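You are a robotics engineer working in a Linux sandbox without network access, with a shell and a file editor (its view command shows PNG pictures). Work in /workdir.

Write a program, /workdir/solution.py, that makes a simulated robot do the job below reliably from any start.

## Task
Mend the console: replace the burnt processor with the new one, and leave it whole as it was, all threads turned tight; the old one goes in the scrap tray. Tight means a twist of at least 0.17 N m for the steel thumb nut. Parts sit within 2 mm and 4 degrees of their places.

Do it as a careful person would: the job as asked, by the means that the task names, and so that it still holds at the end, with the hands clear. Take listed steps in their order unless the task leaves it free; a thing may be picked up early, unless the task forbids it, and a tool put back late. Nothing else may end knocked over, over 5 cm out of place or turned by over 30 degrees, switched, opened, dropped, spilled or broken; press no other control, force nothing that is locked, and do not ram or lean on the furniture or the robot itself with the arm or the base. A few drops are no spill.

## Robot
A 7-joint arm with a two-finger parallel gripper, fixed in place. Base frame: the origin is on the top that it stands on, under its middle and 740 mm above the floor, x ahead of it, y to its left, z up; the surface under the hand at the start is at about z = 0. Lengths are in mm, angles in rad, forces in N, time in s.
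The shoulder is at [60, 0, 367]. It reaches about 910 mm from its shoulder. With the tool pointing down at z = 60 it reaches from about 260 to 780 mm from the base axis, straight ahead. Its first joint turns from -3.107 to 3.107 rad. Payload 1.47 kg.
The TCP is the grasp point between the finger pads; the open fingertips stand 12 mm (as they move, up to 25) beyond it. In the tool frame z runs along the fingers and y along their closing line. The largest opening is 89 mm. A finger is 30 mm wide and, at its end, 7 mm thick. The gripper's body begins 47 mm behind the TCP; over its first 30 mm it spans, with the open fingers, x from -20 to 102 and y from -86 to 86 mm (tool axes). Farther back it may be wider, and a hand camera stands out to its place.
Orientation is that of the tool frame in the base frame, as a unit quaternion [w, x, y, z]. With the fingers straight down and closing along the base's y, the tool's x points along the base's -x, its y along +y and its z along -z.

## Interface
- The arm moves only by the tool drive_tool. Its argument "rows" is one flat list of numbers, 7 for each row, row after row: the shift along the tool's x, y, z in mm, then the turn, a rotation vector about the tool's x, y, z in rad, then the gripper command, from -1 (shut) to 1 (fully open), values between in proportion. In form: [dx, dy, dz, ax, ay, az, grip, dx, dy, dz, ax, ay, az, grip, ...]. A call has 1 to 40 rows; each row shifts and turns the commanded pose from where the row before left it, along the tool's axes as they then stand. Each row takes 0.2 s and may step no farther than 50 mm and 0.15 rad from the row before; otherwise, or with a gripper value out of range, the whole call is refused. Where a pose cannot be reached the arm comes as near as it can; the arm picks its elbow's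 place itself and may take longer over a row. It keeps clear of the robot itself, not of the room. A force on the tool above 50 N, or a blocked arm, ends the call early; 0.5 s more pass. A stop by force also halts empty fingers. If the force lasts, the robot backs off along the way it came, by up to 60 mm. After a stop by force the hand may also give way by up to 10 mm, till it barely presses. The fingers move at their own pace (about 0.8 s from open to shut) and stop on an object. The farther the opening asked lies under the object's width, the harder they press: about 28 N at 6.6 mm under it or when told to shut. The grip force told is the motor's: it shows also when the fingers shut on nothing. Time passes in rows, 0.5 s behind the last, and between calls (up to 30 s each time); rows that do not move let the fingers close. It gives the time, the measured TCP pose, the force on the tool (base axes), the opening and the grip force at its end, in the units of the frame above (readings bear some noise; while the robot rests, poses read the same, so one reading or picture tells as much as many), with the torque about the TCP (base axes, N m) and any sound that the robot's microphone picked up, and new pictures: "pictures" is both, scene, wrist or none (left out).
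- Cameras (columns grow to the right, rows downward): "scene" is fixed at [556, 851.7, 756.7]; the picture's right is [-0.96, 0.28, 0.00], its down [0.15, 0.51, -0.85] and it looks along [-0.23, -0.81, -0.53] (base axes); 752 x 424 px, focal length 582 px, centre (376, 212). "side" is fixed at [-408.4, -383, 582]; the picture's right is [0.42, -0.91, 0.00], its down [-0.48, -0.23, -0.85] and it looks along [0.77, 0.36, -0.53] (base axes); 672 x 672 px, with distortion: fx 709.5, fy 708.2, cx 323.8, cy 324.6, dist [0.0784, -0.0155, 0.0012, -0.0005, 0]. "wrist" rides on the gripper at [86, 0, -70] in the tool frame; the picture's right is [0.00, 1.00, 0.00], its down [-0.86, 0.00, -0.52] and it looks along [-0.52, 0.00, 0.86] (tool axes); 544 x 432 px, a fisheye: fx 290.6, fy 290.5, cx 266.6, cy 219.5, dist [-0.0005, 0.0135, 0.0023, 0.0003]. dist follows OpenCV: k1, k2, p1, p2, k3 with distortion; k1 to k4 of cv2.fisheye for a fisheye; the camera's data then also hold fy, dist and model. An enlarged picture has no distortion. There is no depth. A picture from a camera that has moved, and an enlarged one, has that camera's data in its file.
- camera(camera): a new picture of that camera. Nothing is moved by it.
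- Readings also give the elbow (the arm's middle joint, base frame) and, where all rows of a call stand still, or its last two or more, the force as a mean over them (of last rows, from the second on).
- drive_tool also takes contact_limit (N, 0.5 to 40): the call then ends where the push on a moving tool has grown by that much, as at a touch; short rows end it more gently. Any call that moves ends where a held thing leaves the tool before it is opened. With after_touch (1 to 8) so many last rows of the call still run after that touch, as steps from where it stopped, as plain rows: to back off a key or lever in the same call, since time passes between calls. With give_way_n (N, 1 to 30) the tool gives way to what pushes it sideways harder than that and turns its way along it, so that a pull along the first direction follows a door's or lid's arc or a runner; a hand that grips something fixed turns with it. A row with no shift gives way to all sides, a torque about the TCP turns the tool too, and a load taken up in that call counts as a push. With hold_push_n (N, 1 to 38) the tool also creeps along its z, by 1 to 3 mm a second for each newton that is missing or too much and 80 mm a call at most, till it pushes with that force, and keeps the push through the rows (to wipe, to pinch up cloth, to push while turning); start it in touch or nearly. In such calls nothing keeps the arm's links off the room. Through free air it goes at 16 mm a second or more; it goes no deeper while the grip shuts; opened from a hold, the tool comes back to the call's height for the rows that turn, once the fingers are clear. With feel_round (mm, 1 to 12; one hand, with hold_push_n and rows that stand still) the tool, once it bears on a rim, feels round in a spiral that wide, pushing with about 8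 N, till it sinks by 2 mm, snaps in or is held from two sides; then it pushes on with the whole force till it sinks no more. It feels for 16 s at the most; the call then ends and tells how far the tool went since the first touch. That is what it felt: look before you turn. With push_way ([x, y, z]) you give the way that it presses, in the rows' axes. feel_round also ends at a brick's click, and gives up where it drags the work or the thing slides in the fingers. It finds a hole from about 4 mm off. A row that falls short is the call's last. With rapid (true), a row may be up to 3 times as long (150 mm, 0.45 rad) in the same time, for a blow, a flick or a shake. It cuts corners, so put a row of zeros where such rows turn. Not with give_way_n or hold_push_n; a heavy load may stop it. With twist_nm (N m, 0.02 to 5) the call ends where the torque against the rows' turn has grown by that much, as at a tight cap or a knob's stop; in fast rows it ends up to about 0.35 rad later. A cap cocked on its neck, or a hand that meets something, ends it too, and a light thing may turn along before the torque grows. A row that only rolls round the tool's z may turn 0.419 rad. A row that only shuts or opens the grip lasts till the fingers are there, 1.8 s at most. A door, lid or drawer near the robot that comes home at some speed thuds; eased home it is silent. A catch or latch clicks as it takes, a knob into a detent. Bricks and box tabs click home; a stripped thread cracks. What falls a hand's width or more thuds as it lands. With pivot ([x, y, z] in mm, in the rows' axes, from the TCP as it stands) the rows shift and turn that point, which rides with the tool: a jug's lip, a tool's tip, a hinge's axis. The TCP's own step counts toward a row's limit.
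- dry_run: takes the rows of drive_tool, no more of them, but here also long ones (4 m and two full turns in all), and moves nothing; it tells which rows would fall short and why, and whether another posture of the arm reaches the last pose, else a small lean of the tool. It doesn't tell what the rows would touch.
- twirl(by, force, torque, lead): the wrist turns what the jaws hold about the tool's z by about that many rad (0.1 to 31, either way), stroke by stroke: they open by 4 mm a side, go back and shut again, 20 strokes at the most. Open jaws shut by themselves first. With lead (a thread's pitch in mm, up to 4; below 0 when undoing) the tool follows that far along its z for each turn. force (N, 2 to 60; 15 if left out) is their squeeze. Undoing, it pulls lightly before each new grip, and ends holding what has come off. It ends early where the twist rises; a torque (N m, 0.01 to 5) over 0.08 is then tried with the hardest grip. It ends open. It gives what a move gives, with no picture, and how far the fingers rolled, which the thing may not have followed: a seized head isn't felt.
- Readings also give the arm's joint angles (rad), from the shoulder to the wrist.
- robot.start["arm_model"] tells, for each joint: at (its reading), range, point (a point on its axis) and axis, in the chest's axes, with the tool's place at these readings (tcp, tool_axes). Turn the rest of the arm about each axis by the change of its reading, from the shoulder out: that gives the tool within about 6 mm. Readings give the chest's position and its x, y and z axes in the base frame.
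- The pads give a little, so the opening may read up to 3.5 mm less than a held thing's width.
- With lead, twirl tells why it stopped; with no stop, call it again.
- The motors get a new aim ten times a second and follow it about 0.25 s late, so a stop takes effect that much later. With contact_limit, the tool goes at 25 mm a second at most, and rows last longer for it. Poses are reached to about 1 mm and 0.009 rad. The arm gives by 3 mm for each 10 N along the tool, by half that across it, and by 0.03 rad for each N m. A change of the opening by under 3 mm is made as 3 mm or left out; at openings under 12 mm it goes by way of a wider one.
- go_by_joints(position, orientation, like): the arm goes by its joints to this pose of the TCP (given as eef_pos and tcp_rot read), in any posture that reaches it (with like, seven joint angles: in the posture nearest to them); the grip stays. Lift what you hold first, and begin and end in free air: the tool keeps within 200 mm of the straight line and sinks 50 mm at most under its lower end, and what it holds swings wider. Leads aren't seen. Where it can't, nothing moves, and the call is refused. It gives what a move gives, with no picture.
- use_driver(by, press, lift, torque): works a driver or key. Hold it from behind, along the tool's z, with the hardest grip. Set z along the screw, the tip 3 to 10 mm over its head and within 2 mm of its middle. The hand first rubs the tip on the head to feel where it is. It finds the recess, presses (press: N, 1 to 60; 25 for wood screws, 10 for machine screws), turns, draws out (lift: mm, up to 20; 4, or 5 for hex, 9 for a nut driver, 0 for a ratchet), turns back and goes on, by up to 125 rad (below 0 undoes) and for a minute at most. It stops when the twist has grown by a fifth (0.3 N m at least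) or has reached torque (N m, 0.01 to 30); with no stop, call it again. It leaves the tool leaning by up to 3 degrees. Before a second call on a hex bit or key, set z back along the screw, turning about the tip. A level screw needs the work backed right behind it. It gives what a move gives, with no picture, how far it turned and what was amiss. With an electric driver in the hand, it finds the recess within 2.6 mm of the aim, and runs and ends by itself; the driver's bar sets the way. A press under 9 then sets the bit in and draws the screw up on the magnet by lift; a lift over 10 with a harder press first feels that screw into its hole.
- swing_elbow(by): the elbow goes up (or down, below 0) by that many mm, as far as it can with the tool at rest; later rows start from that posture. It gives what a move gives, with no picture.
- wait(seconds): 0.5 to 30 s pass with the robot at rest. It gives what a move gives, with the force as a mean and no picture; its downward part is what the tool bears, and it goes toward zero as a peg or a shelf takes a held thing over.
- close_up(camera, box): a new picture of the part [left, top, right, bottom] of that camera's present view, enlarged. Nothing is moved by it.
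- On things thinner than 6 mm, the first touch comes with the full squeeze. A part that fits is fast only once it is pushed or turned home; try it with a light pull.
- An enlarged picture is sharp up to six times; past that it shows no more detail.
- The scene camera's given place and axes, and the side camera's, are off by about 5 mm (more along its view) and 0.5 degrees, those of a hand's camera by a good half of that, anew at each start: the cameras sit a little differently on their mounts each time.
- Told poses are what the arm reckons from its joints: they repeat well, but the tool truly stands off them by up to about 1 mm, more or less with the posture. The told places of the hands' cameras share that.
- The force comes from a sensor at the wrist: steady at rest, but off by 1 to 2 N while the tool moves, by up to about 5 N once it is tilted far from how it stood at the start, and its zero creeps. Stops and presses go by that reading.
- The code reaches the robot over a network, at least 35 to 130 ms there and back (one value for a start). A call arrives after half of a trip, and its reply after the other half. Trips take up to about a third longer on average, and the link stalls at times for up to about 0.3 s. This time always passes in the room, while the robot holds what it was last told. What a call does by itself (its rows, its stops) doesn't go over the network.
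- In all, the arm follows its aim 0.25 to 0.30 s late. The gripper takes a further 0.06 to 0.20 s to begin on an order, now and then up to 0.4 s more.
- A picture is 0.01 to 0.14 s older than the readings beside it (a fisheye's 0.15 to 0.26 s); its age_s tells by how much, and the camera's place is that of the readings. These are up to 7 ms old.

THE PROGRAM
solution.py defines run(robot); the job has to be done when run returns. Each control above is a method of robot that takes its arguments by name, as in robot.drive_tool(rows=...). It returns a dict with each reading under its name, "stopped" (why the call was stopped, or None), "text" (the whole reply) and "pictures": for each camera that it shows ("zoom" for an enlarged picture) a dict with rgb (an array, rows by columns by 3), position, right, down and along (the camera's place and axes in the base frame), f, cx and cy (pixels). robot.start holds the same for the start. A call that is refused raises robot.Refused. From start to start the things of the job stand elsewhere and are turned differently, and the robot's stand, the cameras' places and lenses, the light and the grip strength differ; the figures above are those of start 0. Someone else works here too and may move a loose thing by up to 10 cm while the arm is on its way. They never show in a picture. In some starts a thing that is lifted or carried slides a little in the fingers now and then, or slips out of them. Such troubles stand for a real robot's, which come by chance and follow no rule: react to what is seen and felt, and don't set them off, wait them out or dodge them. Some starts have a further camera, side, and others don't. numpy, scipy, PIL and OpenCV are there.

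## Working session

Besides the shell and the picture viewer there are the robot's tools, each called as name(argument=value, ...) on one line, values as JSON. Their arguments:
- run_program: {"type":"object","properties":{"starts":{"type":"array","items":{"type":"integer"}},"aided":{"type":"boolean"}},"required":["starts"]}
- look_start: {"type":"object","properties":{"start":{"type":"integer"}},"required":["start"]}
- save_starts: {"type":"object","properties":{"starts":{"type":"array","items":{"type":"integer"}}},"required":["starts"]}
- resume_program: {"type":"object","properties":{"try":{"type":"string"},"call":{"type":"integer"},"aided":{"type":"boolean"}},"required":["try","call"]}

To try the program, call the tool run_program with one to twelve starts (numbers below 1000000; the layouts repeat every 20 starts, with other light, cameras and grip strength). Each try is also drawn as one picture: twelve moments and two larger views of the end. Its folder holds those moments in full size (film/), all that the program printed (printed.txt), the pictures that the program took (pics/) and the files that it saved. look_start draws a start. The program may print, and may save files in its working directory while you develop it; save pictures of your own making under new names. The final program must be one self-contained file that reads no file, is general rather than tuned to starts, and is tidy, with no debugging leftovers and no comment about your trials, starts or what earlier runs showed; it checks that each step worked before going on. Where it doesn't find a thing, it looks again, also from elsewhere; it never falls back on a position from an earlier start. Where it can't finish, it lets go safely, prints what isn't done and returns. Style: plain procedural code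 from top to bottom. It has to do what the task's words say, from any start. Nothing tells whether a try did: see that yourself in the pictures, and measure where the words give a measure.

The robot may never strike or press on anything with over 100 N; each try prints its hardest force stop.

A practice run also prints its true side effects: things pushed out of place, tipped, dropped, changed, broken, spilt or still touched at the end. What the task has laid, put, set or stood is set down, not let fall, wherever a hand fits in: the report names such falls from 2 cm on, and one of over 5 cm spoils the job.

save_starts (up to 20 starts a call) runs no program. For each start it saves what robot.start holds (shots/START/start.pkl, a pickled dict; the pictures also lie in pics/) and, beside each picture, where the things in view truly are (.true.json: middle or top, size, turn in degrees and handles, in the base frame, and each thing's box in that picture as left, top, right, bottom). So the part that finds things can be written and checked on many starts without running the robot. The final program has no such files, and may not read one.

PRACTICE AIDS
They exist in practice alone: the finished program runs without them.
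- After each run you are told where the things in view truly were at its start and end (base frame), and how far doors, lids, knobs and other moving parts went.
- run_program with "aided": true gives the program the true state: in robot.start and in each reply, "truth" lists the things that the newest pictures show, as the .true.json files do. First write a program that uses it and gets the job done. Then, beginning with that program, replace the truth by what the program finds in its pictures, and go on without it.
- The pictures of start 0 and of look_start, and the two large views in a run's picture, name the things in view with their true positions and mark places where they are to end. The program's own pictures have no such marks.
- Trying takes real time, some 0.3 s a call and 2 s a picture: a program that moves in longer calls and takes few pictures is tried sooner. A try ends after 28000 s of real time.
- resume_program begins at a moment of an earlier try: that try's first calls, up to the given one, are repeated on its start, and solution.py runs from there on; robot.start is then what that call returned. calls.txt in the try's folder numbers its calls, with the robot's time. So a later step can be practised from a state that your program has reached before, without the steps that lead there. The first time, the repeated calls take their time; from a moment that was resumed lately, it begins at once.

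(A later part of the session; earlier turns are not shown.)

```bash
cd /workdir && cat src/g_handle.py src/h_job.py
```

```text
# ---------------------------------------------------------------- taking and putting

def offset_from_seat(name, T):
    """How far a part at T is off its seat: sideways, upward, and in angle."""
    shape = THINGS[name]
    off = np.linalg.inv(place_of("console") @ shape["seat"]) @ T
    turn = wrap(yaw_of(off), 2 * np.pi if shape["keyed"] else shape["period"]) if shape["period"] else 0.0
    return np.linalg.norm(off[:2, 3]), off[2, 3], max(abs(turn), tilt_of(off))


def sight_on_seat(robot, name):
    """Looks for a part on its seat, or a little over it; gives its pose or None."""
    shape = THINGS[name]
    seat = place_of("console") @ shape["seat"]
    view = look_at(robot, shape, seat)
    spread = (0.2, 0.2, 3, 0.005, 0.005, 0.005) if name in NUTS else (1, 1, 2, 0.02, 0.02, 0.02)
    T = best_fit(view, shape, [raised(seat, up) for up in (0, 3, 6)], spread, covers_for(name))
    return T if T is not None and offset_from_seat(name, T)[0] < 3 else None


def locate(robot, name):
    """Goes over a thing and measures where it is now, wherever it has got to."""
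    for attempt in range(6):
        if STATE["held"] is None:
            untwist_arm(robot, 0.9)
        guess = place_of(name)
        heading = heading_of(grasps(name, guess)[0][0]) if "seat" in THINGS[name] else yaw_of(place_of("console"))
        travel(robot, viewpoint(guess[:3, 3], heading, TRAVEL_HEIGHT), TRAVEL_HEIGHT)
        if name in STATE["seated"]:
            if not track_console(robot):
                continue
            T = sight_on_seat(robot, name)
            if T is not None:
                return T
            STATE["seated"].remove(name)
            STATE["places"][name] = guess
        T = sight(robot, name, guess, 25, LYING if tilt_of(guess) < 0.03 else TILTED)
        if T is None and attempt > 0:
            T = find_fallen(robot, name, guess[:3, 3])
        if T is None:
            T = spot_in(robot, look_wide(robot), name, guess[:3, 3])
        found = search(robot, name) if T is None else T
        if THINGS[name]["period"] == np.pi:
            found = found @ pose([0, 0, 0], np.pi * round((yaw_of(guess) - yaw_of(found)) / np.pi))
        STATE["places"][name] = found
        if T is not None and distance(T, guess) < 20:
            return found
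    raise Stuck(f"the {name} could not be located")


def crowded(tool, opening, name):
    """Whether the hand, coming down to this pose, would meet a known thing other than the named one."""
    camera_and_wrist = [[30, 104, -30, 30, -120, -47], [-50, 50, -50, 50, -200, -120], [-120, 50, -65, 65, -295, -200]]
    boxes = np.vstack([hand_boxes(opening), [[-40, 36, -86, 86, -120, -47]], camera_and_wrist])
    points = np.vstack([apply(T, shape["bulk"]) for shape, T in others(name)])
    local = apply(np.linalg.inv(tool), np.vstack([points - [0, 0, down] for down in (0, 15, 30)]))[:, None]
    return ((local > boxes[:, 0::2] - 1) & (local < boxes[:, 1::2] + 1)).all(2).any()


def seat_pose(name, in_hand):
    """The tool's pose when a part, held in this way, is on its seat."""
    shape, console = THINGS[name], place_of("console")
    seat = console @ shape["seat"]
    if name in NUTS:
        tool = hand_pose(seat[:3, 3], yaw_of(console))
        return pose(-tool[:3, :3] @ in_hand[:3, 3]) @ tool
    tool = seat @ np.linalg.inv(in_hand)
    if not shape["keyed"] and abs(roll_of(tool)) > 2.2:
        tool = seat @ pose([0, 0, 0], np.pi) @ np.linalg.inv(in_hand)
    return tool


def suits_seat(name, in_hand):
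    """Whether a part held in this way can go onto its seat with the hand upright and the fingers clear of the studs."""
    askew = wrap(heading_of(seat_pose(name, in_hand)) - yaw_of(place_of("console")), np.pi)
    return -in_hand[2, 2] > np.cos(0.15) and abs(askew) < 0.3 and abs(in_hand[0, 3]) < 20


def grasps(name, T, blocked=()):
    """The ways to take a part at T as pairs of tool pose and width, the best first; blocked ones were tried in vain."""
    shape, options = THINGS[name], []
    if tilt_of(T) < 0.06:
        T = pose([*T[:2, 3], max(T[2, 3], 0)], yaw_of(T) if shape["period"] else yaw_of(place_of("console")))
    on_pedestal = shape["keyed"] and T[2, 3] > 8 and tilt_of(T) < 0.06
    grips, blocked = (shape["grips"][:1], ()) if name in STATE["seated"] else (shape["grips"], blocked)
    for (x, hold, width), turn in product(grips, np.arange(0, 2 * np.pi - 0.01, shape["period"] or np.pi / 6)):
        slope = abs((T @ pose([0, 0, 0], turn))[2, 1])
        for lean in (0, 0.25, 0.4, 0.5, 0.6, 0.7, 0.85):
            over = hold - 3.2 * on_pedestal + 12 * slope + 15 * np.sin(lean) - tip_length(width) * (1 - np.cos(lean))
            tool = T @ hand_pose([x, 0, over], turn, lean)
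            if in_reach(tool):
                break
        in_hand = np.linalg.inv(tool) @ T
        wrist = max(abs(roll_of(tool)), abs(roll_of(seat_pose(name, in_hand))) if suits_seat(name, in_hand) else 2.8)
        cost = wrist + 0.1 * abs(wrap(turn)) + 3 * lean + 10 * slope + 5 * (abs(roll_of(tool)) > 2.7) + 3 * (x != 0)
        tries = sum(distance(tool, old) < 5 and abs(tool[:3, 1] @ old[:3, 1]) > 0.8 for old in blocked)
        cost += 7 * tries + 10 * crowded(tool, width + GAP, name) + 20 * (not in_reach(tool))
        options.append((cost, tool, width))
    return [option[1:] for option in sorted(options, key=lambda option: option[0])]


def reach_for(robot, name, short=0.0):
    """Brings the open fingers down round a part, to their full depth or short of it; gives the part's pose.

    The fingertips move out as they shut, so after a touch they are drawn back by that much.
    """
    blocked = []
    for attempt in range(6):
        gap = GAP if attempt < 3 else GAP / 2
        STATE["opening"] = THINGS[name]["grips"][0][2] + gap
        T = locate(robot, name)
        tool, STATE["grip"] = grasps(name, T, blocked)[0]
        tool, STATE["opening"] = raised(tool, short), STATE["grip"] + gap
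        before = motion(25 * T[:3, 2]) @ tool
        travel(robot, raised(before, TRAVEL_HEIGHT - before[2, 3]), TRAVEL_HEIGHT)
        if drive(robot, [before], 5, contact_limit=5):
            line_up(robot, before)
            STATE["idle_load"] = STATE["load"]
            free = drive(robot, [motion(tool[:3, 3] - STATE["tool"][:3, 3]) @ STATE["aim"]], 4, contact_limit=4)
            if STATE["tool"][2, 3] < tool[2, 3] + np.interp(attempt, (0, 3), (1.5, THINGS[name]["slack"])):
                if not free:
                    growth = tip_length(STATE["grip"]) - tip_length(STATE["opening"])
                    drive(robot, [STATE["aim"] @ motion([0, 0, -growth - 0.5])])
                return T
        blocked.append(tool)
        rise(robot, TRAVEL_HEIGHT)
    raise Stuck(f"the fingers could not get round the {name}")


def holding():
    """Whether the part is still in the fingers; if it is not, it is noted as lying below them."""
    name = STATE["held"]
    if name is not None and abs(STATE["width"] - STATE["grip"]) > 5:
        T = place_of(name)
        STATE["places"][name], STATE["held"] = pose([*T[:2, 3], 0], yaw_of(T)), None
    return STATE["held"] is not None


def measure_held(robot, spread=(0.3, 0.3, 3)):
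    """Measures how the part sits in the fingers, in which it may have slid; tells whether it is there.

    One picture tells depth poorly, so a part counts as shifted sideways only where nothing else fits as well.
    """
    if not holding():
        return False
    name = STATE["held"]
    shape, covers = THINGS[name], covers_for(name)
    view = look_at(robot, shape, place_of(name))
    tool, tilt = STATE["tool"], 0.005 if name in NUTS else 0.03
    slid = [raised(tool @ motion([x, 0, 0]) @ STATE["as_gripped"], up) for x in (0, -4, 4) for up in range(-15, 13, 3)]
    best = 0.5
    for guesses, free in (([tool @ STATE["as_gripped"]], spread), (slid[:10], spread), (slid, (2, 2, 3))):
        fits = [fit_pose(view, shape, guess, (*free, tilt, tilt, 0.02), covers) for guess in guesses]
        T, share = max(fits, key=lambda fit: fit[1])
        if share > best + 0.1:
            STATE["in_hand"], best = np.linalg.inv(tool) @ T, share
        if best > 0.8:
            break
    return holding()


def carry_height():
    """How high the TCP is carried. A processor is held only by its thin edge, so it stays low."""
    name = STATE["held"]
    if name is None or not THINGS[name]["keyed"]:
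        return TRAVEL_HEIGHT
    return LOW_CARRY + STATE["tool"][2, 3] - place_of(name)[2, 3]


def lift(robot, name, T):
    """Raises the gripped part, which was at T, unless something holds it down; tells whether it came along."""
    STATE["seated"].discard(name)
    STATE["places"][name], STATE["held"] = T, name
    STATE["in_hand"] = STATE["as_gripped"] = np.linalg.inv(STATE["tool"]) @ T
    measure_held(robot, (2, 2, 0.2))
    STATE["as_gripped"] = STATE["in_hand"]
    bottom, top, stalls = STATE["tool"][2, 3], carry_height(), 0
    for height in (bottom + 10, top, top, top, top):
        if not holding() or stalls > (0 if name in NUTS else 2):
            break
        before = STATE["tool"][2, 3]
        stalls += not lower(robot, before - height, 6 + 3 * stalls, 5) and STATE["tool"][2, 3] < before + 1.5
        if STATE["load"] - STATE["idle_load"] > 3.5:
            lower(robot, STATE["tool"][2, 3] - bottom, 8, 2)
            break
        if holding() and STATE["tool"][2, 3] > top - 2:
            return True
    let_go(robot)
    STATE["places"][name] = T
    if offset_from_seat(name, T)[0] < 3:
        STATE["seated"].add(name)
    return False


def pick(robot, name):
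    T = reach_for(robot, name)
    set_fingers(robot, 0)
    return lift(robot, name, T)


def let_go(robot):
    if STATE["held"] is not None:
        STATE["places"][STATE["held"]] = place_of(STATE["held"])
    STATE["held"] = None
    set_fingers(robot, STATE["grip"] + 10)
    lower(robot, STATE["tool"][2, 3] - TRAVEL_HEIGHT, 6, 5)


def low_way(tool):
    """Poses that take the held processor past the side of the studs to above a tool pose, or None."""
    console, name = place_of("console"), STATE["held"]
    studs = apply(console, [(STUD_X, 0, 0), (-STUD_X, 0, 0)])[:, :2]
    corners = apply(console, [(x, y, 0) for x in (-116, 0, 116) for y in (-60, 60)])[:, :2]
    detours = [via for count in range(4) for via in permutations(corners, count)]
    routes = [np.array([STATE["aim"][:2, 3], *via, tool[:2, 3]]) for via in detours]
    for route in sorted(routes, key=lambda route: np.linalg.norm(np.diff(route, axis=0), axis=1).sum()):
        legs = [np.linspace(a, b, int(np.linalg.norm(b - a) / 18) + 3)[1:] for a, b in zip(route, route[1:])]
        points = np.vstack([route[0], *legs])
        radius = polar(points.T)[0]
        if np.linalg.norm(points[:, None] - studs, axis=2).min() < 52 or radius.min() < min(220, radius[0], radius[-1]):
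            continue
        way = poses_along(points, tool, carry_height())
        if all(in_reach(T) and not crowded(T, STATE["grip"] + 2, name) for T in way[1:]):
            return way
    return None


def carry_over(robot, tool):
    """Carries the held part to above a tool pose; tells whether it got there with the part."""
    way = low_way(tool) if carry_height() < TRAVEL_HEIGHT else None
    if way is None:
        return travel(robot, raised(tool, TRAVEL_HEIGHT - tool[2, 3]), TRAVEL_HEIGHT) & holding()
    return drive(robot, way) & holding()


def set_down(robot, T):
    """Lowers the held part to T until it bears, and lets it go if that is at the right height; tells whether it did."""
    name = STATE["held"]
    if carry_over(robot, T @ np.linalg.inv(STATE["in_hand"])) and measure_held(robot):
        above = raised(T @ np.linalg.inv(STATE["in_hand"]), 12)
        touched = not (drive(robot, [above], 5, contact_limit=4) and lower(robot, 18, 3, 2))
        if touched and measure_held(robot) and abs(place_of(name)[2, 3] - T[2, 3]) < 6:
            let_go(robot)
            return True
    holding()
    rise(robot, carry_height())
    return False


def shrunk(cells, half):
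    """The cells round which a rectangle of these half sizes fits among the given cells."""
    room = np.ones([2 * int(size / MAP_STEP) + 1 for size in half[::-1]], np.uint8)
    return cv2.erode(cells.astype(np.uint8), room, borderValue=0) > 0


def bare_spots(name, margin, across=False):
    """The points of the bench's map with room for a part and the hand, along the console or across; nearest first."""
    free, order = STATE["bench"].copy(), -1 if across else 1
    for other, T in others(STATE["held"]):
        free &= ~cells_near(apply(T, other["bulk"]), 6)
    free = shrunk(free, np.add(THINGS[name]["half"], margin)[::order])
    free &= shrunk(STATE["low"], np.add((50, 85), margin)[::order])
    spots = grid_points(np.eye(4), (MAP_HALF, MAP_HALF), MAP_STEP, 0)[::2, ::2][free[::2, ::2]]
    radius = polar(apply(STATE["map_frame"], spots).T)[0]
    spots = spots[(radius > 250 + 300 * lean_of(STATE["aim"])) & (radius < 670)]
    return spots[np.argsort(np.linalg.norm(apply(STATE["map_frame"], spots) - STATE["aim"][:3, 3], axis=1))]


def leaves_room(name, spot, large_spots):
    """Whether the large parts that are still to come off find places with this part at the spot."""
    waiting, half = len(STATE["seated"] & {"fan", "heat sink"}), np.array(THINGS["fan"]["half"])
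    rest = large_spots[(np.abs(large_spots - spot)[:, :2] > half + THINGS[name]["half"] + 10).any(1), :2]
    return waiting == 0 or len(rest) > 0 and (waiting == 1 or (np.ptp(rest, axis=0) > 2 * half + 10).any())


def free_place(name):
    """The nearest place on the bench for the held part, a roomy one if there is one; or None."""
    turns = np.arange(0, 2 * np.pi - 0.01, THINGS[name]["period"] or np.pi / 12)
    for thrifty, margin, across in product((True, False), (14, 7, 0), (False, True)):
        large_spots = bare_spots("fan", margin)
        for spot in bare_spots(name, margin, across):
            if thrifty and not leaves_room(name, spot, large_spots):
                continue
            frame = STATE["map_frame"] @ pose(spot, across * np.pi / 2)
            places = [frame @ pose([0, 0, 0], turn) for turn in turns]
            tools = [T @ np.linalg.inv(STATE["in_hand"]) for T in places]
            for T, tool in sorted(zip(places, tools), key=lambda pair: abs(wrap(heading_of(pair[1]) - yaw_of(frame)))):
                if name == "new processor" and abs(roll_of(hand_pose(T[:3, 3], yaw_of(T)))) > 2.2:
                    continue
                if abs(roll_of(tool)) < 2.4 and not crowded(tool, STATE["grip"] + 2 * GAP, name):
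                    return T
    return None


def park(robot, name):
    """Sets the held part down on a bare place of the bench, unless it slips out on the way."""
    for _ in range(8):
        T = free_place(name)
        if T is None:
            break
        if set_down(robot, T) or not holding():
            return
        STATE["bench"] &= ~cells_near(T[None, :3, 3], 20)
    raise Stuck(f"there was no free place for the {name}")


def tipping_place(name):
    """A place on the bench, turned to the hand's heading, where the hand has room to lean far over; or None."""
    spots = [spot for spot in apply(STATE["map_frame"], bare_spots(name, 4)[::3]) if polar(spot)[0] < 570]
    for turn, spot in product((0, 0.35, -0.35, 0.7, -0.7, 1.1, -1.1, 1.5, -1.5), spots):
        T = pose(spot, polar(spot)[1] + turn)
        swept = apply(T, [(x, side * y, 0) for x, y in ((-300, 65), (-50, 86), (115, 30)) for side in (1, -1)])
        tools = [T @ hand_pose([0, 0, 28], 0, lean) for lean in TIPPING_LEANS]
        if polar(apply(T, [-250, 0, 0]))[0] > 230 and STATE["low"][cells_near(swept, 0)].all():
            if all(in_reach(tool) and not crowded(tool, NUT_WIDTH + GAP, name) for tool in tools):
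                return T
    return None


def tip_nut(robot, place):
    """Turns over the nut that lies upside down at the place: onto its rim, and on onto its hub.

    For each quarter turn the hand leans far over, grips with a corner of its pads and swings to the other side.
    In between, the open fingers stay round the nut, which would roll away.
    """
    def hand(lean, height):
        return place @ hand_pose([0, 0, height], 0, lean) @ motion([13, 0, -21.5])

    taking, leaving = TIPPING_LEANS
    travel(robot, hand(taking, 120), TRAVEL_HEIGHT)
    if drive(robot, [hand(taking, 35)], 5, contact_limit=5):
        line_up(robot, hand(taking, 35))
        for height, leans in ((4.3, [taking]), (NUT_WIDTH / 2, np.linspace(leaving, taking, 8))):
            drive(robot, [hand(lean, height + 3) for lean in leans], 4, contact_limit=6)
            lower(robot, 3, 3, 1)
            set_fingers(robot, 0)
            gripped = abs(STATE["width"] - NUT_WIDTH) < 4
            if gripped and drive(robot, [raised(STATE["aim"], 20), hand(leaving, 32)], 10):
                lower(robot, 26, 3, 2)
            set_fingers(robot, NUT_WIDTH + 7)
            if not gripped:
                break
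    rise(robot, TRAVEL_HEIGHT)


def turn_over(robot, name):
    """Sets down a nut that is held upside down where there is room, and turns it the right way up."""
    T = tipping_place(name)
    if T is None:
        raise Stuck(f"there was no room to turn the {name} over")
    STATE["bench"] &= ~cells_near(T[None, :3, 3], 20)
    if set_down(robot, T @ pose([0, 0, 0], yaw_of(place_of(name)) - heading_of(STATE["tool"]))):
        lying = locate(robot, name)
        if distance(lying, T) < 10:
            tip_nut(robot, pose([*lying[:2, 3], 0], yaw_of(T)))
    elif holding():
        park(robot, name)


def put_in_tray(robot, name):
    """Sets the held part down in the middle of the tray, unless it slips out on the way."""
    for attempt in range(4):
        tray = place_of("tray")
        turns = [pose([*tray[:2, 3], 4], yaw_of(tray) + k * np.pi / 2) for k in range(4)]
        tools = [T @ np.linalg.inv(STATE["in_hand"]) for T in turns]
        costs = [abs(roll_of(tool) + 0.5) + 10 * crowded(tool, 54, name) for tool in tools]
        if not holding() or set_down(robot, turns[np.argsort(costs)[attempt // 2]]) or not holding():
            return
        locate(robot, "tray")
    raise Stuck(f"the {name} could not be set down in the tray")


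def sink_onto_seat(robot, name, leeway):
    """Lowers the held part from just over its studs or socket, more firmly where it rubs; tells whether it is down."""
    for limit in (4, 7, 10):
        touched = not lower(robot, max(offset_from_seat(name, place_of(name))[1], 0) + 3, limit, 2)
        if not measure_held(robot):
            return False
        aside, over, _ = offset_from_seat(name, place_of(name))
        if aside > 4 or touched and over < (6.5 if name in NUTS else leeway):
            return aside <= 4
    return False


def put_on_seat(robot, name):
    """Fits the held part onto its studs or into its socket and lets it go there, or else parks it again."""
    shape = THINGS[name]
    nudges = [(0, 0, 0), (0, 0, 0), *ring(0, 0, 0.9, 0, count=5)[:, :3]]
    for nudge, leeway in zip(nudges, np.linspace(1.0, 1.8, len(nudges))):
        if carry_over(robot, seat_pose(name, STATE["in_hand"])) and track_console(robot) and measure_held(robot):
            if not suits_seat(name, STATE["in_hand"]):
                break
            near = drive(robot, [raised(seat_pose(name, STATE["in_hand"]), shape["entry"] + 6)], 5, contact_limit=4)
            if near and track_console(robot) and measure_held(robot):
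                line_up(robot, pose(nudge) @ raised(seat_pose(name, STATE["in_hand"]), shape["entry"] + 3))
                if holding() and sink_onto_seat(robot, name, leeway):
                    if shape["keyed"]:
                        lower(robot, 6, 12, 1)
                    let_go(robot)
                    return
        if not holding():
            let_go(robot)
            return
        if STATE["tool"][2, 3] < carry_height() - 2:
            lower(robot, STATE["tool"][2, 3] - carry_height(), 6, 5)
    park(robot, name)
# ---------------------------------------------------------------- the steps of the job

def stroke(robot, angle, step, torque):
    """Grips the nut between the open fingers, turns it up to a torque and lets go; gives why it stopped, if it did.

    The stroke keeps to the middle of the wrist's range, where the hand stays over the stud.
    """
    roll(robot, -angle / 2 - STATE["joints"][6])
    set_fingers(robot, 0)
    gripped = abs(STATE["width"] - NUT_WIDTH) < 4
    stopped = roll(robot, angle, step, twist_nm=torque) if gripped else "no nut in the fingers"
    set_fingers(robot, NUT_WIDTH + 9)
    return stopped


def turn_nut(robot, by):
    """Turns the nut between the open fingers by so many mm up its thread; gives why it stopped short, if it did."""
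    count = int(abs(by) / PITCH * 2 * np.pi / STROKE) + 1
    for _ in range(count):
        stopped = stroke(robot, -by / count / PITCH * 2 * np.pi, 0.41, BEARING_TORQUE if by < 0 else UNDOING_TORQUE)
        if stopped:
            return stopped
        drive(robot, [raised(STATE["aim"], by / count)])
    return ""


def twist_tight(robot):
    """Turns the nut between the open fingers on until its twist is high enough; tells whether it got so far.

    If the fingers keep slipping, the last strokes settle for less, though still for more than the job asks.
    """
    for torque in [TIGHTENING_TORQUE] * 6 + list(np.linspace(TIGHTENING_TORQUE, LEAST_TORQUE, 4)[1:]):
        stopped = stroke(robot, STROKE, 0.071, float(torque))
        if stopped:
            return "torque" in stopped
    return False


def unscrew(robot, name):
    """Turns a nut up to the end of its thread, or a turn on if it seems to be there; tells whether it ran freely."""
    over = offset_from_seat(name, reach_for(robot, name, 2))[1]
    return name not in STATE["seated"] or not turn_nut(robot, THREAD if over < 1.5 else max(THREAD - over, 0) + PITCH)


def on_bench(T):
    return abs(T[2, 3]) < 3 and tilt_of(T) < 0.1


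def take_off(robot, name):
    """Takes a part off the console and leaves it on the bench."""
    for _ in range(6):
        if name in NUTS and name in STATE["seated"] and not unscrew(robot, name):
            continue
        if pick(robot, name):
            park(robot, name)
        if name not in STATE["seated"] and on_bench(locate(robot, name)):
            return
    raise Stuck(f"the {name} could not be taken off")


def in_tray(T):
    off = np.linalg.inv(levelled(place_of("tray"))) @ T
    return np.abs(off[:2, 3]).max() < 24 and T[2, 3] < 9


def scrap(robot, name):
    """Brings a part into the scrap tray, unless it lies there."""
    for _ in range(6):
        locate(robot, "tray")
        if name not in STATE["seated"] and in_tray(locate(robot, name)):
            return
        if pick(robot, name):
            put_in_tray(robot, name)
    raise Stuck(f"the {name} did not get into the tray")


def sits_right(robot, name):
    """Looks whether a part is on its seat; a nut may still be high on its thread."""
    STATE["seated"].add(name)
    T = locate(robot, name)
    aside, over, turn = offset_from_seat(name, T)
    if aside < 1.8 and over < (8 if name in NUTS else 1.5 if THINGS[name]["keyed"] else 1.8) and turn < 0.06:
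        STATE["seated"].add(name)
        return True
    STATE["seated"].discard(name)
    STATE["places"][name] = T
    return False


def put_on(robot, name):
    """Brings a part from where it lies onto its seat."""
    for _ in range(8):
        if pick(robot, name):
            if name in NUTS and THINGS[name]["upturned"]:
                turn_over(robot, name)
            elif suits_seat(name, STATE["in_hand"]):
                put_on_seat(robot, name)
            else:
                park(robot, name)
        if offset_from_seat(name, place_of(name))[0] < 5 and sits_right(robot, name):
            return
    raise Stuck(f"the {name} could not be fitted")


def reach_for_nut(robot, name):
    """Brings the open fingers round a nut on its stud; gives its height over the seat."""
    for _ in range(3):
        over = offset_from_seat(name, reach_for(robot, name, 2))[1]
        if name in STATE["seated"]:
            return over
        put_on(robot, name)
    raise Stuck(f"the {name} did not stay on its stud")


def is_down(robot, name):
    """Looks whether a nut is down on the fan."""
    aside, over, _ = offset_from_seat(name, locate(robot, name))
    return aside < 2 and over < 2


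def back_off(robot, name):
    """Undoes a nut by one turn. A nut that bears alone tips the fan, and this lets it lie level again."""
    for _ in range(3):
        reach_for_nut(robot, name)
        if not turn_nut(robot, PITCH):
            return
    raise Stuck(f"the {name} could not be backed off")


def run_down(robot, name):
    """Turns a nut down until it bears on the fan. One that binds higher up is backed off and tried again."""
    for _ in range(6):
        if "torque" in turn_nut(robot, -reach_for_nut(robot, name) - 2):
            if is_down(robot, name):
                return
            back_off(robot, name)
    raise Stuck(f"the {name} did not run down its thread")


def tighten(robot, name):
    """Turns a nut that is down on the fan on until it is tight."""
    for _ in range(4):
        reach_for_nut(robot, name)
        if twist_tight(robot) and is_down(robot, name):
            return
        run_down(robot, name)
    raise Stuck(f"the {name} did not get tight")


def get_ready(robot):
    """Finds the console and everything else that the job needs."""
    STATE["places"]["console"] = find_console(robot)
    STATE["seated"] = {"fan", "heat sink", "burnt processor", *NUTS}
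    STATE["places"].update({name: place_of(name) for name in STATE["seated"]})
    calibrate(robot)
    survey(robot)


def withdraw(robot):
    """Sets down what is still held and takes the hand clear."""
    try:
        if holding():
            rise(robot, carry_height())
            park(robot, STATE["held"])
    except (Stuck, robot.Refused):
        lower(robot, STATE["tool"][2, 3] - 20, 3)
        let_go(robot)
    rise(robot, 250)


def run(robot):
    STATE["bias"] = np.zeros(3)
    note(robot.start)
    lens = make_view(robot.start["pictures"]["wrist"], True)
    STATE.update(aim=STATE["tool"], opening=FULL_OPENING, lens=lens, mount=np.linalg.inv(STATE["tool"]) @ lens["told"],
                 mount_error=np.eye(4), places={"stand": np.eye(4)}, seated=set(), held=None)
    steps = [(take_off, "first nut"), (take_off, "second nut"), (take_off, "fan"), (take_off, "heat sink"),
             (scrap, "burnt processor"), (put_on, "new processor"), (put_on, "heat sink"), (put_on, "fan"),
             (put_on, "first nut"), (run_down, "first nut"), (back_off, "first nut"), (put_on, "second nut"),
             (run_down, "second nut"), (tighten, "second nut"), (tighten, "first nut"), (tighten, "second nut"),
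             (scrap, "burnt processor")]
    try:
        get_ready(robot)
        while steps:
            step, name = steps[0]
            step(robot, name)
            steps.pop(0)
        print("The console is mended, and the burnt processor is in the scrap tray.")
    except Exception as trouble:
        left = ", ".join(f"{step.__name__.replace('_', ' ')} the {name}" for step, name in steps)
        print(f"Stopped: {trouble}. Not done: {left}.")
    withdraw(robot)
```

```bash
cd /workdir && cp -r src src_v8 && cat inh.py && cat dbg.py && cat build.py && cat src/a_head.py && ls runs | tail -15
```

```text
import sys,re,glob,numpy as np
num=r'([-\d.]+)'
rows={'nut':[],'processor':[]}
for f in sorted(glob.glob('/workdir/runs/*/log.txt')):
    r=f.split('/')[-2]
    if r[:3] not in ('019','020','023','024','027','035','036'): continue
    cur=None
    for l in open(f):
        m=re.search(r'sight console .* = P\('+num+','+num+','+num+' y'+num,l)
        if m: C=list(map(float,m.groups()))
        m=re.search(r'reach_for .* = P\('+num+','+num+','+num+r'.*H\('+num+','+num+','+num+' h'+num,l)
        if m: G=list(map(float,m.groups()))
        if '< measure_held' in l and 'True' in l:
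            ih=np.array(re.findall(r'\[([^\]]*)\]',l.split(' = ')[1])[0].split(),float)
            if '[2 2' in l: first=ih; g=G
        m=re.search(r'> put_on_seat (.*)',l)
        if m: cur=m[1].strip(); n=0; last=None
        if cur and '< line_up' in l: n+=1; aim=ih
        m=re.search(r'< lower [\d.]+ \d+ = \w+ H\('+num+','+num+','+num+' h'+num+' l'+num+r'.*\[([-\d.]+) ([-\d.]+) ([-\d.]+)\]$',l.strip())
        if m and cur: last=list(map(float,m.groups())); Cl=C
        if '< put_on_seat' in l:
            if last and cur.split()[1] in rows:
                s={'first nut':56,'second nut':-56}.get(cur,0); a=np.radians(Cl[3]); h=np.radians(last[3])
                d=np.array([Cl[0]+s*np.cos(a)-last[0],Cl[1]+s*np.sin(a)-last[1]])
                tx=d@[np.cos(h),np.sin(h)]-np.radians(last[4])*ih[2]
                gh=np.radians(g[6]); px=np.array([g[0]-g[3],g[1]-g[4]])@[np.cos(gh),np.sin(gh)]
                rows[cur.split()[1]].append((r,n,px,first[0],aim[0],tx,first[2],last[2],np.hypot(g[0]-60,g[1])))
            cur=None
for k,R in rows.items():
    A=np.array([x[1:] for x in R]); A=A[np.abs(A[:,1])<2.5]
    print(k,len(A),'std prior,first,aim,true',A[:,1:5].std(0).round(2),'mean',A[:,1:5].mean(0).round(2))
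    X=np.c_[A[:,1],A[:,2],np.ones(len(A))]; c=np.linalg.lstsq(X,A[:,4],rcond=None)[0]; print(' true ~ prior,first,1',c.round(2),'res',(A[:,4]-X@c).std().round(2),' true-first',(A[:,4]-A[:,2]).std().round(2),' true-prior',(A[:,4]-A[:,1]).std().round(2))
    for x in R:
        if x[1]>1: print('  ',x[0],x[1],np.round(x[2:],1))


# ======== development logging (not part of the final program)
import time as _time, traceback as _tb
_LOG = open("log.txt", "w"); _D = dict(depth=0, t=0.0, n=0, truth={})
def _f(x):
    if isinstance(x, np.ndarray) and x.shape == (4, 4):
        if x[2, 2] < -0.3: return f"H({x[0,3]:.1f},{x[1,3]:.1f},{x[2,3]:.1f} h{np.degrees(heading_of(x)):.1f} l{np.degrees(lean_of(x)):.1f})"
        return f"P({x[0,3]:.1f},{x[1,3]:.1f},{x[2,3]:.1f} y{np.degrees(yaw_of(x)):.1f} t{np.degrees(tilt_of(x)):.1f})"
    if isinstance(x, np.ndarray): return str(np.round(x, 1).tolist()) if x.size < 8 else "arr"
    if isinstance(x, (float, np.floating)): return f"{x:.2f}"
    if isinstance(x, dict): return ""
    if isinstance(x, (list, tuple)): return "[" + " ".join(_f(y) for y in x[:6]) + "]" if len(x) < 7 else f"[{len(x)}]"
    if isinstance(x, (str, int, bool, np.bool_)) or x is None: return str(x)[:40]
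    return ""
def _log(s): _LOG.write(f"{_D['n']:4d} {_D['t']:6.1f} " + "." * _D["depth"] + s + "\n"); _LOG.flush()
def _wrap(name, head=False, extra=None):
    fn = globals()[name]
    def w(*a, **k):
        sig = " ".join(s for s in map(_f, a[:3]) if s)
        if head: _log(f"> {name} {sig}")
        _D["depth"] += 1
        try: r = fn(*a, **k)
        finally: _D["depth"] -= 1
        _log(f"< {name} {sig} = {_f(r)} {extra(r, *a) if extra else ''}")
        return r
    w.__name__ = name
    globals()[name] = w
_TN = {"fan": "cooling fan", "first nut": "steel thumb nut", "second nut": "steel thumb nut", "console": "open console", "tray": "scrap tray"}
def _tr(name): return " ".join(f"T{t.get('centre', t.get('top'))}y{t['yaw']}t{t.get('tilt')}" for t in _D["truth"].get(_TN.get(name, name), []))
for _n in ("find_console", "survey", "take_off", "scrap", "put_on", "tighten", "run_down", "back_off", "pick", "unscrew", "turn_nut", "park", "put_in_tray", "put_on_seat", "search", "withdraw"): _wrap(_n, True)
_wrap("calibrate", True, lambda r, *a: f"{np.round(STATE['mount_error'][:3,3],2)} {np.round(Rotation.from_matrix(STATE['mount_error'][:3,:3]).as_rotvec()*1000,1)} {_f(place_of('console'))} {_tr('fan')} bias {np.round(STATE['bias'],2)}")
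for _n in ("locate", "sight_on_seat"): _wrap(_n, False, lambda r, robot, name: f"q{_D.get('q')} " + _tr(name))
_wrap("sight", False, lambda r, robot, name, *a: f"q{_D.get('q')}")
for _n in ("spot_in", "free_place", "sits_right", "lift", "set_down", "low_way", "twist_tight"): _wrap(_n)
_wrap("reach_for", False, lambda r, *a: f"{_f(STATE['tool'])} j3 {STATE['joints'][2]:.1f}")
_wrap("find_fallen", False, lambda r, v, name, *a: f"q{_D.get('q')} " + _tr(name))
_wrap("measure_held", False, lambda r, *a: f"{np.round(STATE['in_hand'][:3,3],2)} {np.round(Rotation.from_matrix(STATE['in_hand'][:3,:3]@np.diag([1,-1,-1])).as_rotvec()*1000)} w{STATE['width']} q{_D.get('q')}")
_wrap("line_up", False, lambda r, robot, T: f"err {np.round(STATE['tool'][:3,3]-T[:3,3],2)} {np.round(Rotation.from_matrix(STATE['tool'][:3,:3]@T[:3,:3].T).as_rotvec()*1000)}")
_wrap("lower", False, lambda r, *a: f"{_f(STATE['tool'])} F{_D['F']} " + (_f(offset_from_seat(STATE['held'], place_of(STATE['held']))) if STATE['held'] else ""))
_sv = survey
def survey(robot):
    import pickle
    _sv(robot); pickle.dump({k: v for k, v in STATE.items() if k != "lens"}, open("state.pkl", "wb"))
_ag, _lw = agreement, look_at
def agreement(*a):
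    q = _ag(*a); _D["q"] = (_D.get("q") or []) + [round(float(q), 2)]
    if len(_D["q"]) > 4: _D["q"] = _D["q"][:1] + [max(_D["q"][1:-2])] + _D["q"][-2:]
    return q
def look_at(*a, **k): _D["q"] = []; return _lw(*a, **k)
class _Robot:
    def __init__(s, r): s.r = r; s.start = r.start; s.Refused = r.Refused
    def __getattr__(s, name):
        def call(**k):
            _D["n"] += 1
            try: r = getattr(s.r, name)(**k)
            except s.Refused as e: _log(f"REFUSED {name} {e}"); raise
            _D["t"] = r.get("time", _D["t"]); _D["F"] = r.get("ft_force", _D.get("F"))
            if r.get("truth"):
                for t in r["truth"]: _D["truth"][t["name"]] = [u for u in r["truth"] if u["name"] == t["name"]]
            skip = ("time", "eef_pos", "tcp_rot", "ft_", "mean force", "grip_w", "grasp_f", "joint", "elbow", "chest", "stops so far", "taken", "picture")
            ex = [l.replace("the force on the tool changed by as much as was asked; the commanded pose now lies on the row's line as far as the tool got", "touch")[:230] for l in r["text"].split("\n") if l and not l.startswith(skip)]
            if name in ("twirl", "go_by_joints", "swing_elbow", "dry_run") or (name == "drive_tool" and (ex or "hold_push_n" in k)):
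                _log(f"! {name} {({a: b for a, b in k.items() if a in ('by', 'feel_round', 'hold_push_n', 'contact_limit')})} {r.get('eef_pos')} w{r.get('grip_width')} F{r.get('ft_force')} j{np.round(r.get('joint angles', [0]*7), 1)[[2,6]]} " + " | ".join(ex))
            return r
        return call
_run = run
def run(robot):
    try: _run(_Robot(robot))
    except Exception: _log(_tb.format_exc()); print(_tb.format_exc()[-600:])
    import pickle; pickle.dump({k: v for k, v in STATE.items() if k != "lens"}, open("end.pkl", "wb"))
    if "bench" in STATE: cv2.imwrite("bench.png", STATE["bench"].astype(np.uint8)[::-1] * 255)
    print("t", _D["t"], "calls", _D["n"])
import glob,sys
s='\n'.join(open(f).read().rstrip('\n')+'\n\n' for f in sorted(glob.glob('/workdir/src/*.py'))).rstrip('\n')+'\n'
if len(sys.argv)>1: s+=open('/workdir/dbg.py').read()
for f in sys.argv[2:]: s+=open(f).read()
open('/workdir/solution.py','w').write(s); compile(s,'solution.py','exec'); print(len(s.split('\n')),'lines')
"""Replaces the console's burnt processor.

Things are found by fitting their edges to the hand camera's pictures. Each is looked at again right before it is
taken, and measured in the fingers before it is set down. Lengths are in mm, angles in rad, poses 4 x 4 matrices.
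"""
from contextlib import suppress
from itertools import permutations, product

import cv2
import numpy as np
from scipy.spatial.transform import Rotation

SHOULDER = np.array([60.0, 0.0, 367.0])
FULL_OPENING = 88.7
STUD_X, STUD_TOP, NUT_WIDTH = 56.0, 83.0, 24.5
PITCH, THREAD, STROKE = 0.8, 5.3, 2.8
BEARING_TORQUE, LEAST_TORQUE, TIGHTENING_TORQUE, UNDOING_TORQUE = 0.1, 0.2, 0.28, 0.6
LOW_CARRY, TRAVEL_HEIGHT, OVERVIEW_HEIGHT, CLEAR_HEIGHT = 48.0, 140.0, 310.0, 380.0
GAP = 14.0
TIPPING_LEANS = (1.05, -0.45)
WEAKEST_EDGE = 2.5
LYING, TILTED = (5, 5, 8, 0.01, 0.01, 0.05), (5, 5, 10, 0.15, 0.15, 0.1)
MAP_HALF, MAP_STEP = 360.0, 3.0

# hue and its range in degrees, least and most saturation
COLOURS = {"blue": (217, 18, 0.3, 1), "green": (145, 30, 0.2, 1), "red": (3, 14, 0.45, 1),
           "purple": (295, 35, 0.1, 0.6), "brown": (22, 28, 0.18, 0.8),
           "grey": (0, 180, 0, 0.25)}

STATE = {}


class Stuck(Exception):
    """The job cannot go on."""

035_start1090
035_start155
035_start160
036_start180
036_start181
036_start182
036_start183
036_start184
036_start185
036_start186
036_start187
036_start188
036_start189
036_start198
036_start199
```

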